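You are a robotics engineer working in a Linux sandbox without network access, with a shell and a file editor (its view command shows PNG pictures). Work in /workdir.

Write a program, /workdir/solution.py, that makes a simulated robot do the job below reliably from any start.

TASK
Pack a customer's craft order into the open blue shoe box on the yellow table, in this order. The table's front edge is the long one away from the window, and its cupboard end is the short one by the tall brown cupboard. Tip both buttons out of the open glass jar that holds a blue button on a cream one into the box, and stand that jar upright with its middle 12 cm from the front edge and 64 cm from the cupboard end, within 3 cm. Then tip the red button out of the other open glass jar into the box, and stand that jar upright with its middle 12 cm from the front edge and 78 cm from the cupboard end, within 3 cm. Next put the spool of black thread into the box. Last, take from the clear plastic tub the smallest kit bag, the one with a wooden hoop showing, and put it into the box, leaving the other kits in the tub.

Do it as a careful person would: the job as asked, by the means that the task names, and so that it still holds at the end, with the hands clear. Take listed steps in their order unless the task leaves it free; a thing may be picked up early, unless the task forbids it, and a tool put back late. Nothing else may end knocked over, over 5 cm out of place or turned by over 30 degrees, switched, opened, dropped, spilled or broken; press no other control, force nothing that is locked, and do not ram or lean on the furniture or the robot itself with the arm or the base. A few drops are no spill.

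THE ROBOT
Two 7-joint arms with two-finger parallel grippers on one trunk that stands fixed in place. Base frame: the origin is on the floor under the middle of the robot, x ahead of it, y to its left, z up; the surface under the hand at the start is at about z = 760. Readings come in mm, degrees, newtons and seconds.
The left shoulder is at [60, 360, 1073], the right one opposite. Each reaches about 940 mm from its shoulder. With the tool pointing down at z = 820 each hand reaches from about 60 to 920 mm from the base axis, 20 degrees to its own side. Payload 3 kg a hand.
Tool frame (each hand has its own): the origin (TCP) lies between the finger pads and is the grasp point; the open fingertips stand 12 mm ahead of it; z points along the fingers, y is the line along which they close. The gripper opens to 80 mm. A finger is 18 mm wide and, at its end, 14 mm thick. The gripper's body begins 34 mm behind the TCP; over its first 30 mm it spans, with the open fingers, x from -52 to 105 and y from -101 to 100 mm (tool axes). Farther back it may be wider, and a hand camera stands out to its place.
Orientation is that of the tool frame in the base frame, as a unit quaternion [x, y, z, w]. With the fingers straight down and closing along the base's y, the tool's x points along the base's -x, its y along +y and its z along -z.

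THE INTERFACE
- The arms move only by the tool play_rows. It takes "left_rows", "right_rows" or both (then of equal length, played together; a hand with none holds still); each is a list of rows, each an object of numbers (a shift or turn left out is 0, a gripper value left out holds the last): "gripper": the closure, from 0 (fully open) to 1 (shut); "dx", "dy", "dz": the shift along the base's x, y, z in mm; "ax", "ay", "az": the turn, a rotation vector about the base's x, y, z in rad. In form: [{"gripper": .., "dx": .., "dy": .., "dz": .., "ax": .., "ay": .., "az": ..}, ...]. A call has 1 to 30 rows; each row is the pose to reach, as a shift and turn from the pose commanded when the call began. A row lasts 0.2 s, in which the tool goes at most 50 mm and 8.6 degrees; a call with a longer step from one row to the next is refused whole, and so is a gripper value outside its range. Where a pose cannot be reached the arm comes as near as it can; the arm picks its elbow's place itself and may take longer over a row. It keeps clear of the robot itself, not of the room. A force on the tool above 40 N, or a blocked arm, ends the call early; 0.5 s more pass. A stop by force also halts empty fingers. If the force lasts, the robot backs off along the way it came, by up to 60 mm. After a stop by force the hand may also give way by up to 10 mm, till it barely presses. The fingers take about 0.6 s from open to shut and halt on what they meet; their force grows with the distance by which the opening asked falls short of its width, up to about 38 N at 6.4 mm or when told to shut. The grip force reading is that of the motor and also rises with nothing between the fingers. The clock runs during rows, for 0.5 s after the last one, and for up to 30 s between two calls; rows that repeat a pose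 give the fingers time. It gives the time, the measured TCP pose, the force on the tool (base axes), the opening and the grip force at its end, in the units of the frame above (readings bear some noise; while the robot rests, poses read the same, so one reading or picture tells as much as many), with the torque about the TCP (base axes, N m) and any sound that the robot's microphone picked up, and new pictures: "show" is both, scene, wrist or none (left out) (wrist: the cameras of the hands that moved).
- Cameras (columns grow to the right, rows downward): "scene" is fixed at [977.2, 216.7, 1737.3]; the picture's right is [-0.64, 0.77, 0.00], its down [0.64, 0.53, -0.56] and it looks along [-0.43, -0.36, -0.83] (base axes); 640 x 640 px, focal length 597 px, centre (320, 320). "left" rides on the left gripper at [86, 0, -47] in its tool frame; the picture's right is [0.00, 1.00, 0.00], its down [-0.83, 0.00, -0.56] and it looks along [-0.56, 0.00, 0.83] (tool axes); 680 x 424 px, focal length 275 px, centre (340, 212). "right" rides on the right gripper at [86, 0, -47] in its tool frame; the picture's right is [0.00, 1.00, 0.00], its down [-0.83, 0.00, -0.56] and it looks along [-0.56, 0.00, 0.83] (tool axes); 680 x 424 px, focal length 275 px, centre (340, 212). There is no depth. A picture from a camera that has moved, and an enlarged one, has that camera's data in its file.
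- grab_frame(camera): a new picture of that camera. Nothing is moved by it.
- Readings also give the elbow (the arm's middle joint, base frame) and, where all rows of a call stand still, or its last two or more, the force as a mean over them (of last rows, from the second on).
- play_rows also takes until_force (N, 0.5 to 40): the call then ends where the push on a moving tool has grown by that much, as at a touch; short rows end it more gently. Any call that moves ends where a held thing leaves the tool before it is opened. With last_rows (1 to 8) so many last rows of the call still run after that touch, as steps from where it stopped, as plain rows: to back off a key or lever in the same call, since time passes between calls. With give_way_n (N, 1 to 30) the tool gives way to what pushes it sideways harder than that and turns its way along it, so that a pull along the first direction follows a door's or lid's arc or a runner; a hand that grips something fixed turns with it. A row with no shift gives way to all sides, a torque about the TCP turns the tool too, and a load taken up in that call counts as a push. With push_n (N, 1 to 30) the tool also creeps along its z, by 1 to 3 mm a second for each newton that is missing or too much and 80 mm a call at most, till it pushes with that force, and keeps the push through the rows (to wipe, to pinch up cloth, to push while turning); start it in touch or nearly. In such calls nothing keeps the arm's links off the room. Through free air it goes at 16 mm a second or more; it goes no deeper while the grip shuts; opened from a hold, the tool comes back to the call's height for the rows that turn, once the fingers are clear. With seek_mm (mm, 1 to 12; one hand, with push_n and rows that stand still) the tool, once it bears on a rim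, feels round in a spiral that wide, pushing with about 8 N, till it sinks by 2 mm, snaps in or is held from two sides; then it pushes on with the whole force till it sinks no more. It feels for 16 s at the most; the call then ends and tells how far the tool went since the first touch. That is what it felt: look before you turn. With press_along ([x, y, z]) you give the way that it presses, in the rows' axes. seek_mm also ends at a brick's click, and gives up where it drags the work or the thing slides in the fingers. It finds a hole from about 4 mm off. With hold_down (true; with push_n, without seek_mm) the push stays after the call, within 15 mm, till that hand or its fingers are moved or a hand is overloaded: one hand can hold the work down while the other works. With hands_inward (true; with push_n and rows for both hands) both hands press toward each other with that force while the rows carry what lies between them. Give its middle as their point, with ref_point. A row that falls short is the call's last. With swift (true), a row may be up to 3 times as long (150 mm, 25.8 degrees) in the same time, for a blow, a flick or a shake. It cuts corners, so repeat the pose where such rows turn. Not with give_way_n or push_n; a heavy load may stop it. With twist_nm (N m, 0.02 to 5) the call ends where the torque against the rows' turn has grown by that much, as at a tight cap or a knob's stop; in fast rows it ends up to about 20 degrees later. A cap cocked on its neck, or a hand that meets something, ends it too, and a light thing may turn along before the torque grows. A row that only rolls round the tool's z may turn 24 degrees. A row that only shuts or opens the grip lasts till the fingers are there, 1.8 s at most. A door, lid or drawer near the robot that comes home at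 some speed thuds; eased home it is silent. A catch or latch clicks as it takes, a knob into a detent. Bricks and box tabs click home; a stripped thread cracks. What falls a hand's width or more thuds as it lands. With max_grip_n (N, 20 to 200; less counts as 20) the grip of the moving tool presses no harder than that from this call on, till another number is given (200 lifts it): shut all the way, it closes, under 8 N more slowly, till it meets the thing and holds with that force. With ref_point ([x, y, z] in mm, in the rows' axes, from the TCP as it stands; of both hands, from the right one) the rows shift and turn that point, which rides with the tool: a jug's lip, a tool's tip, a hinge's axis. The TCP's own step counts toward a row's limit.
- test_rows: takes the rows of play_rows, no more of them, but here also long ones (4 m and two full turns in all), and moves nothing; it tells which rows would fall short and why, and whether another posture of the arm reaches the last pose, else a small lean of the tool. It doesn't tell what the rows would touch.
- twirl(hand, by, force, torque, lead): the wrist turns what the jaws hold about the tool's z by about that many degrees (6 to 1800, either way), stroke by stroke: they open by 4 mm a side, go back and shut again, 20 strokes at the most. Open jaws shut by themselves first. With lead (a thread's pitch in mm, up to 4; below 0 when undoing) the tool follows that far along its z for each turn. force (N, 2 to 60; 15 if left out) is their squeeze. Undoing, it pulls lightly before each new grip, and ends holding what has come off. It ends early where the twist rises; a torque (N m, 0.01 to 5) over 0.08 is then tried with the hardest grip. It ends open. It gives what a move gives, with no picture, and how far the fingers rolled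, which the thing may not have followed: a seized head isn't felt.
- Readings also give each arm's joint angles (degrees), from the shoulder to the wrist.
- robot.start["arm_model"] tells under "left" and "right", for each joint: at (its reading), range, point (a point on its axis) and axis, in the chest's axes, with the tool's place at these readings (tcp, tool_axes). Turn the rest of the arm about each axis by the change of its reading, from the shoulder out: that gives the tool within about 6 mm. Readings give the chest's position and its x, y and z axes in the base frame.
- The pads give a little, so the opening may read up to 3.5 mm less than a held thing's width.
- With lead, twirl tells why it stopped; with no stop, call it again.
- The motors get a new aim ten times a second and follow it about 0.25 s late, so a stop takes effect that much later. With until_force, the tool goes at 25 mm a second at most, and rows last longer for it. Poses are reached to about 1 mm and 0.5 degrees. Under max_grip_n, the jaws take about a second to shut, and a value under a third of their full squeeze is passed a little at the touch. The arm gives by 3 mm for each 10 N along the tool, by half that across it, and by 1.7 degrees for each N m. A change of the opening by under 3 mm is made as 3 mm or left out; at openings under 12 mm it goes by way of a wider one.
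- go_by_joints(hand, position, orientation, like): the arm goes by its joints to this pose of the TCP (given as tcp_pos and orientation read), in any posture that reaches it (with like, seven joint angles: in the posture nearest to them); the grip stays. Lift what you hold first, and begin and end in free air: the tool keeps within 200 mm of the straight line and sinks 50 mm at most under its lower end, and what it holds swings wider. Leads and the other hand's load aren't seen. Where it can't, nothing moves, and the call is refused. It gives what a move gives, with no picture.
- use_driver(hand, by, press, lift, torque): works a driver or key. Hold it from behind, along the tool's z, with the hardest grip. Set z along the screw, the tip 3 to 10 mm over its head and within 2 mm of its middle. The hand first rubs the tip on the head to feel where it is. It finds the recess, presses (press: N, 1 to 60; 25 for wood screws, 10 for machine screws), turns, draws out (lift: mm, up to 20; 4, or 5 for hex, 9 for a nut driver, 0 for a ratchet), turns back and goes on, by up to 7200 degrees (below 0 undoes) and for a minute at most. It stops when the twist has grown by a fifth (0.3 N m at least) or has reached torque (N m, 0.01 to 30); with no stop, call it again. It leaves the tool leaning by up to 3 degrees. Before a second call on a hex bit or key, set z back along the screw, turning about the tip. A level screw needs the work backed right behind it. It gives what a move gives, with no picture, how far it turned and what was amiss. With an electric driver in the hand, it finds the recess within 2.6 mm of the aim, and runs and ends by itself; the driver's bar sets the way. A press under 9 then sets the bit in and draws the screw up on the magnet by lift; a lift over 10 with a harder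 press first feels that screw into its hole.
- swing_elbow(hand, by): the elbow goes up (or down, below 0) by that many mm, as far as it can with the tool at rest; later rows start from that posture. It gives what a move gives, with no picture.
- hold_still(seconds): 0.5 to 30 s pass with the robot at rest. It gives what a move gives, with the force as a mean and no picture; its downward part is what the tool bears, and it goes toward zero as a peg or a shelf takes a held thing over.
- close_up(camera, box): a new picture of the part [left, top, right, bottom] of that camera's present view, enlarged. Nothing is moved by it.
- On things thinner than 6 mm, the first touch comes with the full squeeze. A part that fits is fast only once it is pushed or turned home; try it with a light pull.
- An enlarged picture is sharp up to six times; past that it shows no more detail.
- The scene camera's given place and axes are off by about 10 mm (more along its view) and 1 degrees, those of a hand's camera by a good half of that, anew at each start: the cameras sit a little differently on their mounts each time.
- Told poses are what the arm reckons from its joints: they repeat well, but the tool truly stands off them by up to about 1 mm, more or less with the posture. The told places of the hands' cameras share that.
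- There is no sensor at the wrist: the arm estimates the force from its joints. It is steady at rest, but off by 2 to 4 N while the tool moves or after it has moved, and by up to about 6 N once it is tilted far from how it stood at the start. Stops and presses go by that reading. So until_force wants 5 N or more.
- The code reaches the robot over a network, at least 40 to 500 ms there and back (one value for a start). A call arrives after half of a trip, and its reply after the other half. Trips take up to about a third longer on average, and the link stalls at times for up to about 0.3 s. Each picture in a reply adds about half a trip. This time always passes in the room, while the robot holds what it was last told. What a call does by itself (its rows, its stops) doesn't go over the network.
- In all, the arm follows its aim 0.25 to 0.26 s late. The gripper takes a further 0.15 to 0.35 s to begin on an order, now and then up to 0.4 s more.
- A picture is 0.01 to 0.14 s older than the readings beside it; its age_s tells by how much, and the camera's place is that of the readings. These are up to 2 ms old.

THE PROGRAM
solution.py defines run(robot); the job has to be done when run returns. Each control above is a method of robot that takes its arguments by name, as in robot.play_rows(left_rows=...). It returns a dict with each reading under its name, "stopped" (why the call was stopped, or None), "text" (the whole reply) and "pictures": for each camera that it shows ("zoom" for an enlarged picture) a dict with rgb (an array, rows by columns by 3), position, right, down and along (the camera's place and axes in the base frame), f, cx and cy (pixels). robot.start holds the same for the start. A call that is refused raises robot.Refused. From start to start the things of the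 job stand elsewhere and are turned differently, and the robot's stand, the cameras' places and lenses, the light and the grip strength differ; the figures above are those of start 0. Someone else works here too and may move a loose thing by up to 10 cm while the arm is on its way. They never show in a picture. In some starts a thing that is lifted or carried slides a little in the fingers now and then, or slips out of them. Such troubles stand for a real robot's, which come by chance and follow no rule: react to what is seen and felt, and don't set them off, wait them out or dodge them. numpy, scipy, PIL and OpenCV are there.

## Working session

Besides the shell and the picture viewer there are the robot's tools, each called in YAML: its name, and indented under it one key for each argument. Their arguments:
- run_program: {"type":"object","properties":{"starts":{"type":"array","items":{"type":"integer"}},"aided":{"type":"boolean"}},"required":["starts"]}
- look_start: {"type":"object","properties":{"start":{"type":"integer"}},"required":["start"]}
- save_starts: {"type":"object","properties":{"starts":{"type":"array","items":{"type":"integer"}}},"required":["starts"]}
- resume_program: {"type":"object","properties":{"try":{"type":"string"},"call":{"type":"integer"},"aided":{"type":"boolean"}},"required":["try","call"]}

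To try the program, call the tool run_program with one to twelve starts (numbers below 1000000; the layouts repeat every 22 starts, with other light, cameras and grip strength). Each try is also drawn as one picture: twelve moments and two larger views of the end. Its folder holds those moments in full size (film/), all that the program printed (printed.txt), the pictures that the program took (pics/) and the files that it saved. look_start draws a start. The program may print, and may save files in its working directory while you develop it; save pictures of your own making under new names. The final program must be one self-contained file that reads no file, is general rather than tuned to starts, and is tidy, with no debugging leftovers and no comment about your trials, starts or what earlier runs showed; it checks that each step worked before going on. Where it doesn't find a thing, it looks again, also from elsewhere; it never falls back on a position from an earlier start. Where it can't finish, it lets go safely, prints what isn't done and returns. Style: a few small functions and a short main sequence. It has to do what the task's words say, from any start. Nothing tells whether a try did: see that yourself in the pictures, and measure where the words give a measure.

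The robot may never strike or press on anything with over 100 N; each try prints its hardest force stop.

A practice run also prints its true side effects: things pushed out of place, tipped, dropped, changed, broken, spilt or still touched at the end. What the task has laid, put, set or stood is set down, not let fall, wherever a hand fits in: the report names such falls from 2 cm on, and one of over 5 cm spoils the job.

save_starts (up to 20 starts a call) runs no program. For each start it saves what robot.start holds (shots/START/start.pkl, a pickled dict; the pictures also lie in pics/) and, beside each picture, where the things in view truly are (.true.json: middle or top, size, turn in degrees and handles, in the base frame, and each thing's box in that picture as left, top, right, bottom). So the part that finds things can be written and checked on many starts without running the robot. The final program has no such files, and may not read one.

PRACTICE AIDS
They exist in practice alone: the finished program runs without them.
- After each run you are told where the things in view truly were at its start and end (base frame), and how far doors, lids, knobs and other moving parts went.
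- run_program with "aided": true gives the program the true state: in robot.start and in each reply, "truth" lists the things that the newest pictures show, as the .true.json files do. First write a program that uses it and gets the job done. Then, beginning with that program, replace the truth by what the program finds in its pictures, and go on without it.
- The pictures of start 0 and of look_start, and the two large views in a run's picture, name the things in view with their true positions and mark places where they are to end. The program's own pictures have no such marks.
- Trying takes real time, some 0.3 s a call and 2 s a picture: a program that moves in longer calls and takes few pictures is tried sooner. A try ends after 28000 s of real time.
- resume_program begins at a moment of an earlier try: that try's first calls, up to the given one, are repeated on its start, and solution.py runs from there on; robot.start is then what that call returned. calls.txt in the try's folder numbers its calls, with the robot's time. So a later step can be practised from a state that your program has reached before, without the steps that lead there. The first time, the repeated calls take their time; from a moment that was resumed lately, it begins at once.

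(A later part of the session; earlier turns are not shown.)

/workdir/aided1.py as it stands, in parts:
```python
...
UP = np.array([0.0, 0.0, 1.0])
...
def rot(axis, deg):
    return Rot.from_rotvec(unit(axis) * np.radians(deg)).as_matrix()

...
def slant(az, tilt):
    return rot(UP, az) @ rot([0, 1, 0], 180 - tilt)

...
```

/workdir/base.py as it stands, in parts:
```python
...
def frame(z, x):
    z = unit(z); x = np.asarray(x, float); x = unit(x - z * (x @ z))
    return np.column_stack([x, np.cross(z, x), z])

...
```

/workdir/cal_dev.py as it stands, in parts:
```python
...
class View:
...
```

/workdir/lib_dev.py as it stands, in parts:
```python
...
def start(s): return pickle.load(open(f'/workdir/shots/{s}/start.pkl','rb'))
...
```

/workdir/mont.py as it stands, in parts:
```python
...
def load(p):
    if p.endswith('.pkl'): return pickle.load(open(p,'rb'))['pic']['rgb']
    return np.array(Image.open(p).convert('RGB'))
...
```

View /workdir/v/a.png

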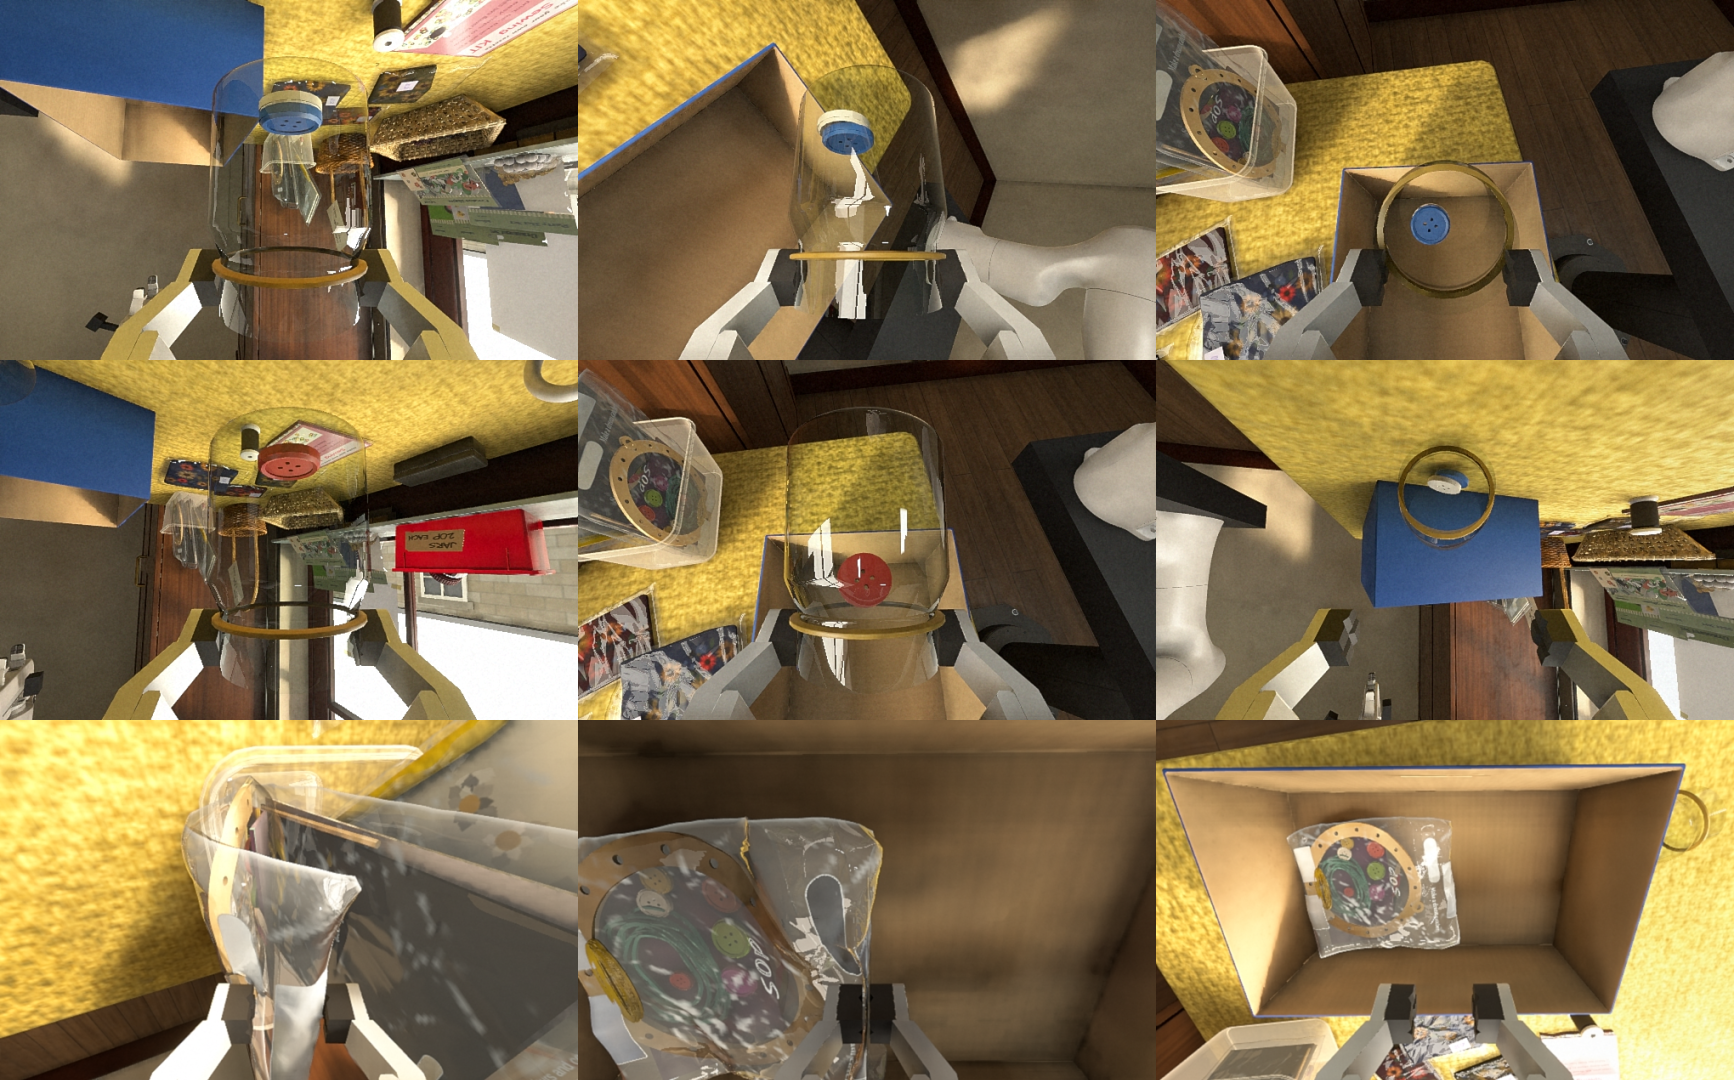

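```bash
cd /workdir
cat > kin_dev.py <<'E'
import numpy as np, pickle, time
from scipy.spatial.transform import Rotation as Rot
from aided1 import slant, rot, UP, at
class Kin:
    def __init__(s, start, side):
        m=start['arm_model'][side]; chest=np.array(start['chest position'])
        s.q0=np.array(m['at']); s.lo,s.hi=np.array(m['range']).T
        s.pt=np.array(m['point'])+chest; s.ax=np.array(m['axis']); s.ax/=np.linalg.norm(s.ax,axis=1,keepdims=True)
        s.tcp=np.array(m['tcp'])+chest; s.axes=np.array(m['tool_axes']).T
        s.K=np.array([np.cross(np.eye(3),a) for a in s.ax])
    def fk(s,Q):
        Q=np.atleast_2d(Q); n=len(Q); R=np.tile(np.eye(3),(n,1,1)); t=np.zeros((n,3)); P=[];A=[]
        for i,a in enumerate(np.radians(Q-s.q0).T):
            P.append(R@s.pt[i]+t); A.append(R@s.ax[i])
            R=R@(np.eye(3)+np.sin(a)[:,None,None]*s.K[i]+(1-np.cos(a))[:,None,None]*(s.K[i]@s.K[i]))
            t=P[-1]-R@s.pt[i]
        return R@s.tcp+t, R@s.axes, np.stack(P,1), np.stack(A,1)
    def ik(s,p,G,Q,it=40,pad=3):
        Q=np.array(Q,float)
        for _ in range(it):
            t,R,P,A=s.fk(Q)
            e=np.hstack([(p-t)/300,Rot.from_matrix(G@R.transpose(0,2,1)).as_rotvec()])
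            J=np.concatenate([np.cross(A,t[:,None]-P)/300,A],2)
            d=np.degrees(J@np.linalg.solve(J.transpose(0,2,1)@J+1e-3*np.eye(6),e[...,None]))[...,0]
            Q=np.clip(Q+d/np.maximum(1,np.abs(d).max(1,keepdims=True)/25),s.lo+pad,s.hi-pad)
        return Q,np.linalg.norm(e,axis=1)<0.004
    def all(s,p,G,n=300):
        Q=np.random.default_rng(0).uniform(s.lo,s.hi,(n,7)); Q[:,:3]*=0.5
        Q,ok=s.ik(p,G,Q); Q=Q[ok]
        return Q[(np.abs(Q[:,0])<110)&(np.abs(Q[:,2])<110)]
    def margin(s,Q): return np.minimum(Q-s.lo,s.hi-Q).min(1)
if __name__=='__main__':
    st=pickle.load(open('shots/0/start.pkl','rb')); K=Kin(st,'left')
    print(K.fk([-31,47,52,118,49,13,-118])[0], K.fk([-11,55,66,104,-9,22,-181])[0])
    def show(name,p,G):
        Q=K.all(np.array(p,float),G); out=name
        for lab,sel in (('q5<-60',Q[:,4]<-60),('mid',np.abs(Q[:,4])<=60),('q5>60',Q[:,4]>60)):
            if sel.any():
                q=Q[sel]; m=K.margin(q); ez=K.fk(q)[2][:,3,2]; b=np.argmax(np.minimum(m,25)+ez/40)
                out+=f' | {q[b].astype(int).tolist()} m{m[b]:.0f} ez{ez[b]:.0f}'
        print(out)
    F=rot(UP,180)
    for az in (20,0,-15,-40,-70,-90): show(f'grasp1 {az}',(650,120,839),slant(az,85)@F)
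    for az in (-15,-50): show(f'grasp2 {az}',(690,250,839),slant(az,85)@F)
    for az in (-60,-75,-90,-105): show(f'goal1 {az}',(510,100,839),slant(az,85)@F)
    for az in (-40,-60,-90): show(f'goal2 {az}',(460,340,839),slant(az,85)@F)
    for az in (-50,-70,-90,-110): show(f'pour {az}',(530,-190,1000),slant(az,88)@F)
E
time python3 kin_dev.py
```

```text
[[655.404152   125.08620571 842.20501827]] [[ 542.76211692 -192.37590347  987.20385363]]
grasp1 20 | [33, 39, 2, 118, -121, 74, -19] m42 ez1266 | [102, 96, -75, 119, -57, 4, -20] m3 ez1020 | [88, 96, -56, 92, 121, -29, -199] m3 ez995
grasp1 0 | [65, 43, -34, 123, -138, 56, 5] m25 ez1255
grasp1 -15 | [71, 48, -43, 126, -158, 59, 23] m6 ez1240 | [-53, 87, 64, 126, 159, 60, -67] m4 ez1053
grasp1 -40 | [-43, 62, 56, 121, 139, 42, -28] m25 ez1177
grasp1 -70 | [-57, 92, 72, 119, 41, 11, 36] m7 ez1035 | [8, 40, -1, 116, 114, 75, 21] m50 ez1259
grasp1 -90 | [-35, 61, 46, 105, 59, 54, 35] m38 ez1175 | [3, 47, 0, 103, 91, 83, 29] m52 ez1227
grasp2 -15 | [81, 79, -62, 126, -161, 60, 59] m3 ez1096 | [-61, 75, 61, 123, 153, 48, -52] m11 ez1113
grasp2 -50 | [-56, 94, 54, 97, -109, -30, -172] m3 ez1002 | [-1, 39, -1, 119, 123, 72, 18] m40 ez1267
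goal1 -60 | [109, 92, -57, 147, -158, 101, 74] m5 ez1014 | [18, 28, -3, 144, 135, 80, 6] m29 ez1313
goal1 -75 | [-52, 90, 48, 118, -114, -30, -178] m3 ez1017 | [10, 30, 0, 137, 114, 80, 10] m36 ez1303
goal1 -90 | [-56, 68, 62, 132, 54, 33, 27] m30 ez1152 | [8, 34, 0, 129, 96, 82, 15] m44 ez1288
goal1 -105 | [-33, 49, 42, 122, 59, 63, 28] m49 ez1231 | [6, 38, 0, 120, 80, 87, 20] m53 ez1269
goal2 -40 | [78, 82, -48, 164, -161, 125, 64] m3 ez1060 | [-79, 37, 48, 156, 105, 59, -10] m18 ez1289
goal2 -60 | [-26, 26, 0, 148, 92, 84, 4] m25 ez1320
goal2 -90 | [-41, 34, 16, 132, 58, 84, 16] m41 ez1290 | [-26, 33, 0, 132, 64, 90, 13] m42 ez1293
pour -50
pour -70 | [-5, 41, 56, 109, 141, 35, -3] m23 ez1278
pour -90 | [-8, 89, 75, 76, -150, -25, -119] m7 ez1053 | [-21, 86, 88, 110, 52, 1, 40] m13 ez1091 | [40, 29, -1, 109, 120, 63, 35] m43 ez1310
pour -110 | [-13, 61, 66, 99, 55, 41, 52] m37 ez1193 | [36, 36, -1, 97, 99, 78, 45] m62 ez1278
real	0m1.893s
user	0m1.939s
sys	0m0.040s
```

```bash
cd /workdir
cat > p_motion.py <<'E'
"""Packs the craft order into the shoe box. Lengths are in mm and angles in degrees, in the base frame."""
import itertools

import cv2
import numpy as np
from scipy.optimize import least_squares, minimize
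from scipy.spatial.transform import Rotation

TABLE = 760.0
X, Y, Z = np.eye(3)
EYE = np.array([86.0, 0.0, -47.0])
LENS = np.array([[0, -0.8277, -0.5612], [1, 0, 0], [0, -0.5612, 0.8277]])


class Trouble(Exception):
    """A step went wrong; it may be tried again after a new look."""


# ---------------------------------------------------------------- geometry

def rot(axis, angle):
    return Rotation.from_rotvec(np.radians(angle) * axis / np.linalg.norm(axis)).as_matrix()


def heading(azimuth):
    return rot(Z, azimuth)[:, 0]


def at(point, z):
    return np.array([point[0], point[1], z], float)


def apart(a, b):
    return np.hypot(a[0] - b[0], a[1] - b[1])


def slant(azimuth, lean):
    """Tool axes leaning from straight down towards the azimuth; above 0 the camera is on the low side."""
    return rot(Z, azimuth) @ rot(Y, 180 - lean)


def view_pose(target, azimuth, lean, distance):
    """Tool pose whose camera sees the target from this distance, leaning so far from straight down."""
    axes = slant(azimuth, lean - 34)
    return np.asarray(target, float) - axes @ (distance * LENS[:, 2] + EYE), axes


def block(*spans):
    ticks = [np.linspace(a, b, int(abs(b - a) // 14) + 2) for a, b in spans]
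    return np.stack(np.meshgrid(*ticks), -1).reshape(-1, 3)


def hand_points(gap):
    """The gripper, its camera and the wrist as points in the tool frame."""
    wrist = block((-50, 50), (-50, 50), (-100, -260))
    parts = [block((-22, 22), (-101, 101), (-34, -48)), block((-31, 31), (-102, 102), (-50, -100)),
             block((-52, -30), (-20, 20), (-36, -70)), block((78, 110), (-17, 17), (-50, -86)),
             block((30, 80), (-8, 8), (-75, -100)), wrist[np.hypot(wrist[:, 0], wrist[:, 1]) < 56]]
    for side in (-1, 1):
        parts.append(block((-9, 9), (side * gap / 2, side * (gap / 2 + 14)), (12, -8)))
        parts.append(block((-10, 10), (side * gap / 2, side * (gap / 2 + 26)), (-20, -34)))
    return np.vstack(parts)


# ---------------------------------------------------------------- arms

class Linkage:
    """One arm's joints, to choose postures that stay well inside their ranges."""

    def __init__(self, start, side):
        model, chest = start["arm_model"][side], np.array(start["chest position"])
        self.zero, self.tool = np.array(model["at"]), np.array(model["tool_axes"]).T
        self.low, self.high = np.array(model["range"]).T
        self.points, self.tcp = model["point"] + chest, model["tcp"] + chest
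        self.axes = model["axis"] / np.linalg.norm(model["axis"], axis=1, keepdims=True)

    def forward(self, joints):
        turn, shift, points, axes = np.eye(3)[None], np.zeros((len(joints), 3)), [], []
        for point, axis, angle in zip(self.points, self.axes, np.radians(joints - self.zero).T):
            points.append(turn @ point + shift)
            turn = turn @ Rotation.from_rotvec(np.outer(angle, axis)).as_matrix()
            axes.append(turn @ axis)
            shift = points[-1] - turn @ point
        return turn @ self.tcp + shift, turn @ self.tool, np.stack(points, 1), np.stack(axes, 1)

    def posture(self, position, tool, near):
        """Joint angles for the pose with the elbow high, or None where it is out of reach."""
        seeds = itertools.product((-40, 0, 40), [35], (-30, 0, 30), [110], (-110, 0, 110), [60], (-160, -45, 70))
        joints = np.array([near, *seeds], float)
        for _ in range(30):
            tcp, turn, points, axes = self.forward(joints)
            miss = np.hstack([(position - tcp) / 300, Rotation.from_matrix(tool @ turn.mT).as_rotvec()])
            rates = np.concatenate([np.cross(axes, tcp[:, None] - points) / 300, axes], 2)
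            step = np.degrees(rates @ np.linalg.solve(rates.mT @ rates + 1e-3 * np.eye(6), miss[..., None]))[..., 0]
            step /= np.maximum(1, np.abs(step).max(1, keepdims=True) / 25)
            joints = np.clip(joints + step, self.low + [8, 8, 8, 38, 8, 8, 8], self.high - 8)
        margin = np.minimum(joints - self.low, self.high - joints).min(1)
        merit = np.minimum(margin, 30) + points[:, 3, 2] / 8 - np.abs(joints - near).mean(1) / 4
        merit[np.linalg.norm(miss, axis=1) > 0.004] = -np.inf
        return joints[np.argmax(merit)] if np.isfinite(merit.max()) else None


class Arm:
    def __init__(self, robot, side):
        self.robot, self.side, self.linkage = robot, side, Linkage(robot.start, side)
        self.mount = np.zeros(6)
        self.read(robot.start)

    def read(self, reply):
        self.position = np.array(reply[self.side + "_tcp_pos"])
        self.axes = Rotation.from_quat(reply[self.side + "_orientation"]).as_matrix()
        self.gap, self.joints = reply[self.side + "_finger_gap"], np.array(reply[self.side + "_joint angles"])
        return reply["stopped"]

    def reaches(self, *poses):
        return all(self.linkage.posture(*pose, self.joints) is not None for pose in poses)

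    def play(self, poses, gap=None, **options):
        rows = []
        for position, axes in poses:
            change = *(position - self.position), *Rotation.from_matrix(axes @ self.axes.T).as_rotvec()
            rows.append(dict(zip(("dx", "dy", "dz", "ax", "ay", "az"), map(float, change))))
            if gap is not None:
                rows[-1]["gripper"] = 1 - gap / 80
        return self.read(self.robot.play_rows(**{self.side + "_rows": rows}, **options))

    def glide(self, *way, step=45, **options):
        """Goes straight from pose to pose; returns why it stopped early, if it did."""
        poses = []
        for (p, a), (q, b) in itertools.pairwise([(self.position, self.axes), *way]):
            turn = Rotation.from_matrix(b @ a.T).as_rotvec()
            count = int(max(np.linalg.norm(q - p) / step, np.degrees(np.linalg.norm(turn)) / 8)) + 1
            poses += [(p + (q - p) * t, Rotation.from_rotvec(turn * t).as_matrix() @ a)
                      for t in np.arange(1, count + 1) / count]
        for first in range(0, len(poses), 30):
            if stopped := self.play(poses[first:first + 30], **options):
                return stopped

    def move(self, *way, **options):
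        stopped = self.glide(*way, **options)
        position, axes = way[-1]
        off = np.degrees(Rotation.from_matrix(axes @ self.axes.T).magnitude())
        if stopped or np.linalg.norm(position - self.position) > 6 or off > 5:
            raise Trouble(stopped or f"the {self.side} hand fell short")

    def travel(self, position, axes):
        """Goes through free air into a good posture."""
        joints = self.linkage.posture(position, axes, self.joints)
        if joints is None:
            raise Trouble(f"the {self.side} hand cannot reach there")
        try:
            stopped = self.read(self.robot.go_by_joints(
                hand=self.side, position=position.tolist(), like=joints.tolist(),
                orientation=Rotation.from_matrix(axes).as_quat().tolist()))
        except self.robot.Refused:
            return self.move((position, axes))
        if stopped:
            raise Trouble(stopped)

    def grip(self, gap):
        self.read(self.robot.play_rows(**{self.side + "_rows": [{"gripper": 1 - gap / 80}]}))

    def look(self):
        return View(self.robot.grab_frame(camera=self.side)["pictures"][self.side], self.mount)

E
cat > p_dev.py <<'E'

# ---- dev hooks
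import pickle, sys
class Spy:
    def __init__(s, robot):
        s.robot, s.start, s.Refused, s.n, s.truth, s.last = robot, robot.start, robot.Refused, 0, robot.start.get('truth'), robot.start
        pickle.dump(robot.start, open('00_start.pkl', 'wb'))
    def __getattr__(s, name):
        def call(**kw):
            s.n += 1
            f = sys._getframe(1); names = []
            while f and len(names) < 6:
                if f.f_code.co_name not in ('play', 'glide', 'move', 'travel', 'grip', 'look', 'call', '<genexpr>', '<lambda>'): names.append(f'{f.f_code.co_name}{f.f_lineno}')
                f = f.f_back
            who = getattr(s, 'label', None) or names[0]; s.label = None
            try: r = getattr(s.robot, name)(**kw)
            except s.Refused as e:
                print(f'#{s.n} {who} {name} REFUSED {e}'); raise
            if name in ('grab_frame', 'close_up'):
                cam = kw['camera']; s.truth = r.get('truth'); side = cam if cam != 'scene' else 'left'; q = s.last
                pickle.dump(dict(pic=r['pictures'][cam if name == 'grab_frame' else 'zoom'], cam=cam, p=np.array(q[side + '_tcp_pos']), R=Rotation.from_quat(q[side + '_orientation']).as_matrix(), gap=q[side + '_finger_gap'], truth=s.truth), open(f'{s.n:03d}_{who}.pkl', 'wb'))
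                seen = [f"{t['name'].split()[-1]}{[int(x) for x in t['centre']]}".replace(' ', '') + (f"t{t['tilt']}" if t.get('tilt') else '') for t in s.truth or [] if 'centre' in t and any(k in t['name'] for k in ('shoe box', 'jam jar', 'coat button', 'thread spool', 'dream'))]
                print(f'#{s.n} {who} look {cam}', *seen)
            elif name != 'test_rows':
                s.last = r; h = kw.get('hand') or ('right' if 'right_rows' in kw else 'left')
                print(f"#{s.n} {who} {name[:4]} {h[0]} t={r['time_s']} p={[round(x) for x in r[h + '_tcp_pos']]} Fz={r[h + '_contact_force'][2]} gap={r[h + '_finger_gap']}/{r[h + '_grip_force']} q={[int(x) for x in r[h + '_joint angles']]}".replace(', ', ','), (r['stopped'] or '')[:100], *[l for l in r['text'].split('\n') if 'heard' in l])
            return r
        return call
_run = run
def run(robot):
    _run(Spy(robot))
    print('\n' * 3000)
E
cat > aided2.py <<'E'
def clearance(P, box, posts):
    q = np.abs((P - box[0]) @ rot(Z, box[1]))
    d = np.column_stack([q[:, 0] - 156, q[:, 1] - 96, P[:, 2] - TABLE - 116])
    gaps = [np.linalg.norm(np.maximum(d, 0), axis=1) + np.minimum(d.max(1), 0)]
    for c, r, h in posts:
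        d = np.column_stack([np.linalg.norm((P - c)[:, :2], axis=1) - r, P[:, 2] - TABLE - h])
        gaps.append(np.linalg.norm(np.maximum(d, 0), axis=1) + np.minimum(d.max(1), 0))
    return np.min(gaps)

class World:
    def update(s, truth):
        s.truth = truth
        for t in truth:
            c = np.array(t.get('centre', t.get('top')))
            if t['name'] == 'shoe box': s.box = (at(c, TABLE), t['yaw'] % 180)
            if t['name'] == 'thread spool' and c[1] < 400: s.spool = c
            if t['name'] == 'dream catcher kit': s.kit = c
            if t['name'] == 'yellow table': s.corner = c - [160, 860, 0]
    def jar(s, near):
        J = [np.array(t['centre']) for t in s.truth if t['name'] == 'tall jam jar']
        J = [j for j in J if apart(j, near) < 110]
        return min(J, key=lambda j: apart(j, near)) if J else near
W = World()
def look(arm, label, cam=None):
    arm.robot.label = label
    W.update(arm.robot.grab_frame(camera=cam or arm.side)['truth'])

def best(arm, p, options, posts, gap=80, back=70):
    H = hand_points(gap); out = []
    for cost, R in options:
        c = min(clearance(p - b * R[:, 2] + H @ R.T, W.box, posts) for b in (0, back / 2, back))
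        out.append((min(c, 20) - cost, c, cost, R))
    for _, c, cost, R in sorted(out, key=lambda o: -o[0]):
        if arm.reaches((p, R), (at(p, 950), R)):
            print('   clear', round(c), 'cost', cost); return R
    raise Trouble('no reach')

TH = 50
def pour_jar(L, k, jars, goal):
    L.travel(*view_pose(at(jars[k], 820), -40, 28, 220)); look(L, f'jar{k}_top')
    for _ in range(3):
        jars[k] = W.jar(jars[k]); posts = [(jars[1 - k], 33, 88), (W.spool, 14, 43)]
        p = at(jars[k], 844.5); G = best(L, p, [(abs(a + 70) / 10, slant(a, TH)) for a in range(-110, 50, 5)], posts)
        p = p - 3 * at(G[:, 2], 0)
        L.travel(p - 75 * G[:, 2] + 70 * Z, G); look(L, f'jar{k}_high'); L.move((p - 60 * G[:, 2], G)); look(L, f'jar{k}_pre')
        if apart(W.jar(jars[k]), jars[k]) > 3: continue
        L.move((p, G), step=15); look(L, f'jar{k}_at')
        if apart(W.jar(jars[k]), jars[k]) < 3: break
        L.move((p - 60 * G[:, 2], G), step=20)
    L.grip(0)
    L.move((at(p, 990), G), step=30); look(L, f'jar{k}_lift')
    G = slant(-100, TH)
    for _ in range(3):
        box = W.box
        p = at(box[0] - 55 * heading(box[1]), 985)
        L.move((p, G), step=35); L.move((p, G @ rot(Z, -100))); look(L, f'jar{k}_over')
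        if apart(W.box[0], box[0]) < 15: break
    flip = rot(Z, 180); F = slant(-100, 98) @ flip
    L.move((p, G @ flip), (p, F), (p, F), (p, F)); look(L, f'jar{k}_tipped')
    L.move((p, G @ flip)); look(L, f'jar{k}_back')
    L.move((p, G @ rot(Z, -90)), (p, G))
    g = at(goal, 844.5); G = best(L, g, [(abs(a + 80) / 10, slant(a, TH)) for a in range(-120, 50, 5)], posts)
    L.move((at(g, 985), G), (g + 14 * Z, G), step=35); look(L, f'jar{k}_goal')
    L.glide((g - 10 * Z, G), step=5, until_force=6)
    L.grip(80)
    L.move((L.position - 60 * G[:, 2], G), step=20); look(L, f'jar{k}_left')
    L.move((L.position + 80 * Z, G))
    jars[k] = goal

def spool(L, jars):
    L.travel(*view_pose(at(W.spool, 800), -30, 35, 240)); L.grip(60); look(L, 'spool_top')
    for _ in range(3):
        p = at(W.spool, 792)
        G = best(L, p, [(abs(a + 20) / 60 - t / 2, slant(a, t)) for a in range(-220, 130, 15) for t in (-16, -30)], [(j, 33, 88) for j in jars], 60)
        L.travel(p + 170 * Z, G); L.move((p + 50 * Z, G)); look(L, 'spool_pre')
        if apart(W.spool, p) < 4: break
    L.move((p, G), step=15); look(L, 'spool_at')
    L.grip(0); L.move((at(p, 980), G), step=30)
    for _ in range(3):
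        box = W.box
        e = heading(box[1]); az = box[1] + (90 if G[0, 0] > 0 else -90)
        G = rot(heading(box[1] - 90), 14) @ slant(az, -16)
        p = box[0] + 50 * e + 7 * heading(az)
        L.travel(at(p, 980), G); look(L, 'spool_over')
        if apart(W.box[0], box[0]) < 4: break
    L.move((at(p, 812), G), step=25); look(L, 'spool_in')
    L.glide((at(p, 788), G), step=5, until_force=6)
    L.grip(45)
    L.move((at(p, 980), G), step=25); look(L, 'spool_done')

def run(robot):
    L, R = Arm(robot, 'left'), Arm(robot, 'right')
    W.update(robot.start['truth'])
    jars = sorted((np.array(t['centre']) for t in W.truth if t['name'] == 'tall jam jar'), key=lambda c: c[1])
    for i, (t, az, lean) in enumerate([((560, -200, 760), 45, 25), ((560, -330, 760), -50, 15)]):
        R.move(view_pose(t, az, lean, 430)); look(R, f'surveyR{i}')
    R.move(view_pose(at(W.kit, 860), 0, 55, 270)); look(R, 'kit_front')
    R.move((np.array([450., -420, 1150]), slant(0, 0))); look(R, 'surveyR2')
    for i, (t, az, lean) in enumerate([((620, 180, 760), 35, 25), ((600, 80, 760), -65, 25)]):
        L.move(view_pose(t, az, lean, 380)); look(L, f'surveyL{i}')
    try:
        pour_jar(L, 0, jars, W.corner + [120, 640, 0])
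        pour_jar(L, 1, jars, W.corner + [120, 780, 0])
        spool(L, jars)
        look(L, 'endS', 'scene')
    except Trouble as e:
        print('TROUBLE', e)
        look(L, 'lostL'); robot.hold_still(seconds=1)
        look(R, 'lostR'); look(L, 'lostS', 'scene')
        L.glide((L.position + 80 * Z, L.axes)); L.travel(*view_pose(at(L.position, 800), -40, 25, 280)); look(L, 'lostL2')
E
cat p_motion.py aided2.py p_dev.py > solution.py; python3 -c "
from solution import *
st=pickle.load(open('shots/0/start.pkl','rb')); K=Linkage(st,'left'); import time
n=np.array(st['left_joint angles'])
for p,G in [((650,120,844),slant(-70,50)),((650,120,844),slant(-25,50)),((530,-190,985),slant(-100,50)),((530,-190,985),slant(-100,98)@rot(Z,180)),((771,38,792),slant(155,-16)),((771,38,792),slant(155,-30)),((787,-58,792),slant(150,-30))]:
    t=time.time(); q=K.posture(np.array(p,float),G,n); print(None if q is None else q.round(), round(time.time()-t,2))
"
```

```text
[  11.   31.    6.  116.   91.   35. -135.] 0.02
[  76.   47.  -51.  117.  146.   26. -115.] 0.02
[  38.   28.    7.  101.   67.   40. -106.] 0.02
[ 29.  38.   8. 103. 112.  77.  34.] 0.02
[  17.   57.    9.   78.  -13.   30. -174.] 0.02
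[  23.   55.    2.   88.   -4.    7. -178.] 0.02
[  28.   66.    2.   67.   -4.   17. -178.] 0.02
```

run_program:
  starts: [1,2,3]
  aided: true

```text
start 1: the program ran to its end; ended at 124 s after 83 calls; force stops 0; side effects: jar stock tipped; picture: runs/008_start1/film.png
truly, at the start (base frame, mm): tall jam jar middle [600.0, 170.0, 804.0], turned -90.0 degrees; shoe box middle [480.0, -130.0, 818.0], turned -90.0 degrees; coat button middle [600.0, 170.0, 771.0], turned -90.0 degrees; yellow table top [500.0, 370.0, 760.0], turned -90.0 degrees; tall jam jar middle [640.0, 300.0, 804.0], turned -90.0 degrees; coat button middle [640.0, 300.0, 766.0], turned -90.0 degrees; thread spool middle [703.0, 111.0, 781.0], turned 113.0 degrees; stock shoe box top [480.0, -130.0, 764.0], turned -90.0 degrees; dream catcher kit middle [709.0, -364.0, 860.0], turned -90.0 degrees
truly, at the end (base frame, mm): tall jam jar middle [458.0, 159.0, 792.0], turned -175.0 degrees; shoe box middle [480.0, -130.0, 818.0], turned -90.0 degrees; coat button middle [464.0, 155.0, 769.0], turned 178.0 degrees; coat button middle [459.0, 147.0, 772.0], turned 95.0 degrees; yellow table top [500.0, 370.0, 760.0], turned -90.0 degrees; tall jam jar middle [467.0, 258.0, 804.0], turned -99.0 degrees; coat button middle [414.0, -66.0, 766.0], turned 158.0 degrees; thread spool middle [486.0, -69.0, 785.0], turned 130.0 degrees; stock shoe box top [480.0, -130.0, 764.0], turned -90.0 degrees; dream catcher kit middle [709.0, -364.0, 860.0], turned -90.0 degrees; navy fabric pack middle [713.0, -118.0, 773.0], turned -85.0 degrees; colouring kit middle [763.0, -334.0, 891.0], turned -91.0 degrees; scratch art kit middle [734.0, -368.0, 867.0], turned -91.0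 degrees; red fabric pack middle [825.0, -185.0, 766.0], turned -72.0 degrees; clear plastic tub middle [733.0, -367.0, 809.0], turned -90.0 degrees; lolly stick kit middle [780.0, -370.0, 871.0], turned -89.0 degrees
truly, parts that move: button tin lid turns from 0 (shut) to 110 (open) degrees: -0 at the start, -0 to -0 on the way, -0 at the end

start 2: the program ran to its end; ended at 127 s after 83 calls; force stops 0; side effects: none; picture: runs/008_start2/film.png
truly, at the start (base frame, mm): tall jam jar middle [700.0, 170.0, 804.0], turned -90.0 degrees; shoe box middle [591.0, -74.0, 818.0], turned 86.0 degrees; coat button middle [700.0, 170.0, 771.0], turned -90.0 degrees; yellow table top [600.0, 370.0, 760.0], turned -90.0 degrees; tall jam jar middle [740.0, 300.0, 804.0], turned -90.0 degrees; coat button middle [740.0, 300.0, 766.0], turned -90.0 degrees; thread spool middle [797.0, 128.0, 781.0], turned -27.0 degrees; stock shoe box top [591.0, -74.0, 764.0], turned 86.0 degrees; dream catcher kit middle [809.0, -364.0, 860.0], turned -90.0 degrees
truly, at the end (base frame, mm): tall jam jar middle [560.0, 146.0, 804.0], turned -95.0 degrees; shoe box middle [591.0, -74.0, 818.0], turned 86.0 degrees; coat button middle [595.0, -79.0, 766.0], turned -159.0 degrees; coat button middle [614.0, -155.0, 766.0], turned -132.0 degrees; yellow table top [600.0, 370.0, 760.0], turned -90.0 degrees; tall jam jar middle [560.0, 287.0, 804.0], turned -100.0 degrees; coat button middle [533.0, 54.0, 766.0], turned 97.0 degrees; thread spool middle [599.0, -10.0, 785.0], turned -100.0 degrees; stock shoe box top [591.0, -74.0, 764.0], turned 86.0 degrees; dream catcher kit middle [809.0, -364.0, 860.0], turned -90.0 degrees; navy fabric pack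 middle [813.0, -118.0, 773.0], turned -85.0 degrees; pink sewing kit middle [927.0, 104.0, 764.0], turned -90.0 degrees; colouring kit middle [863.0, -334.0, 891.0], turned -91.0 degrees; red fabric pack middle [925.0, -185.0, 766.0], turned -72.0 degrees; olive fabric pack middle [965.0, -34.0, 766.0], turned -68.0 degrees; scratch art kit middle [833.0, -368.0, 867.0], turned -91.0 degrees
truly, parts that move: button tin lid turns from 0 (shut) to 110 (open) degrees: -0 at the start, -0 to -0 on the way, -0 at the end

start 3: the program ran to its end; ended at 32 s after 29 calls; force stops 0; side effects: none; picture: runs/008_start3/film.png
truly, at the start (base frame, mm): tall jam jar middle [650.0, 120.0, 804.0], turned -90.0 degrees; shoe box middle [548.0, -211.0, 818.0], turned 90.0 degrees; coat button middle [650.0, 120.0, 771.0], turned -90.0 degrees; yellow table top [550.0, 320.0, 760.0], turned -90.0 degrees; tall jam jar middle [690.0, 250.0, 804.0], turned -90.0 degrees; coat button middle [690.0, 250.0, 766.0], turned -90.0 degrees; thread spool middle [712.0, 50.0, 781.0], turned 129.0 degrees; stock shoe box top [548.0, -211.0, 764.0], turned 90.0 degrees; dream catcher kit middle [759.0, -414.0, 860.0], turned -90.0 degrees
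truly, at the end (base frame, mm): tall jam jar middle [653.0, 120.0, 804.0], turned -90.0 degrees; shoe box middle [548.0, -211.0, 818.0], turned 90.0 degrees; coat button middle [653.0, 120.0, 771.0], turned -90.0 degrees; coat button middle [653.0, 120.0, 766.0], turned -90.0 degrees; tall jam jar middle [690.0, 250.0, 804.0], turned -90.0 degrees; coat button middle [690.0, 250.0, 766.0], turned -90.0 degrees; thread spool middle [712.0, 50.0, 781.0], turned 129.0 degrees; stock shoe box top [548.0, -211.0, 764.0], turned 90.0 degrees; dream catcher kit middle [759.0, -414.0, 860.0], turned -90.0 degrees; pink sewing kit middle [877.0, 54.0, 764.0], turned -90.0 degrees; weighing bowl middle [735.0, 430.0, 783.0], turned -90.0 degrees; bead mug middle [870.0, 360.0, 807.0], turned -90.0 degrees; navy fabric pack middle [763.0, -168.0, 773.0], turned -85.0 degrees; scratch art kit middle [784.0, -418.0, 867.0], turned -91.0 degrees; olive fabric pack middle [915.0, -83.0, 766.0], turned -68.0 degrees; colouring kit middle [813.0, -384.0, 891.0], turned -91.0 degrees
truly, parts that move: kitchen scale tare button slides from 0 (shut) to 2 (open) mm: -0 at the start, -0 to -0 on the way, -0 at the end
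```

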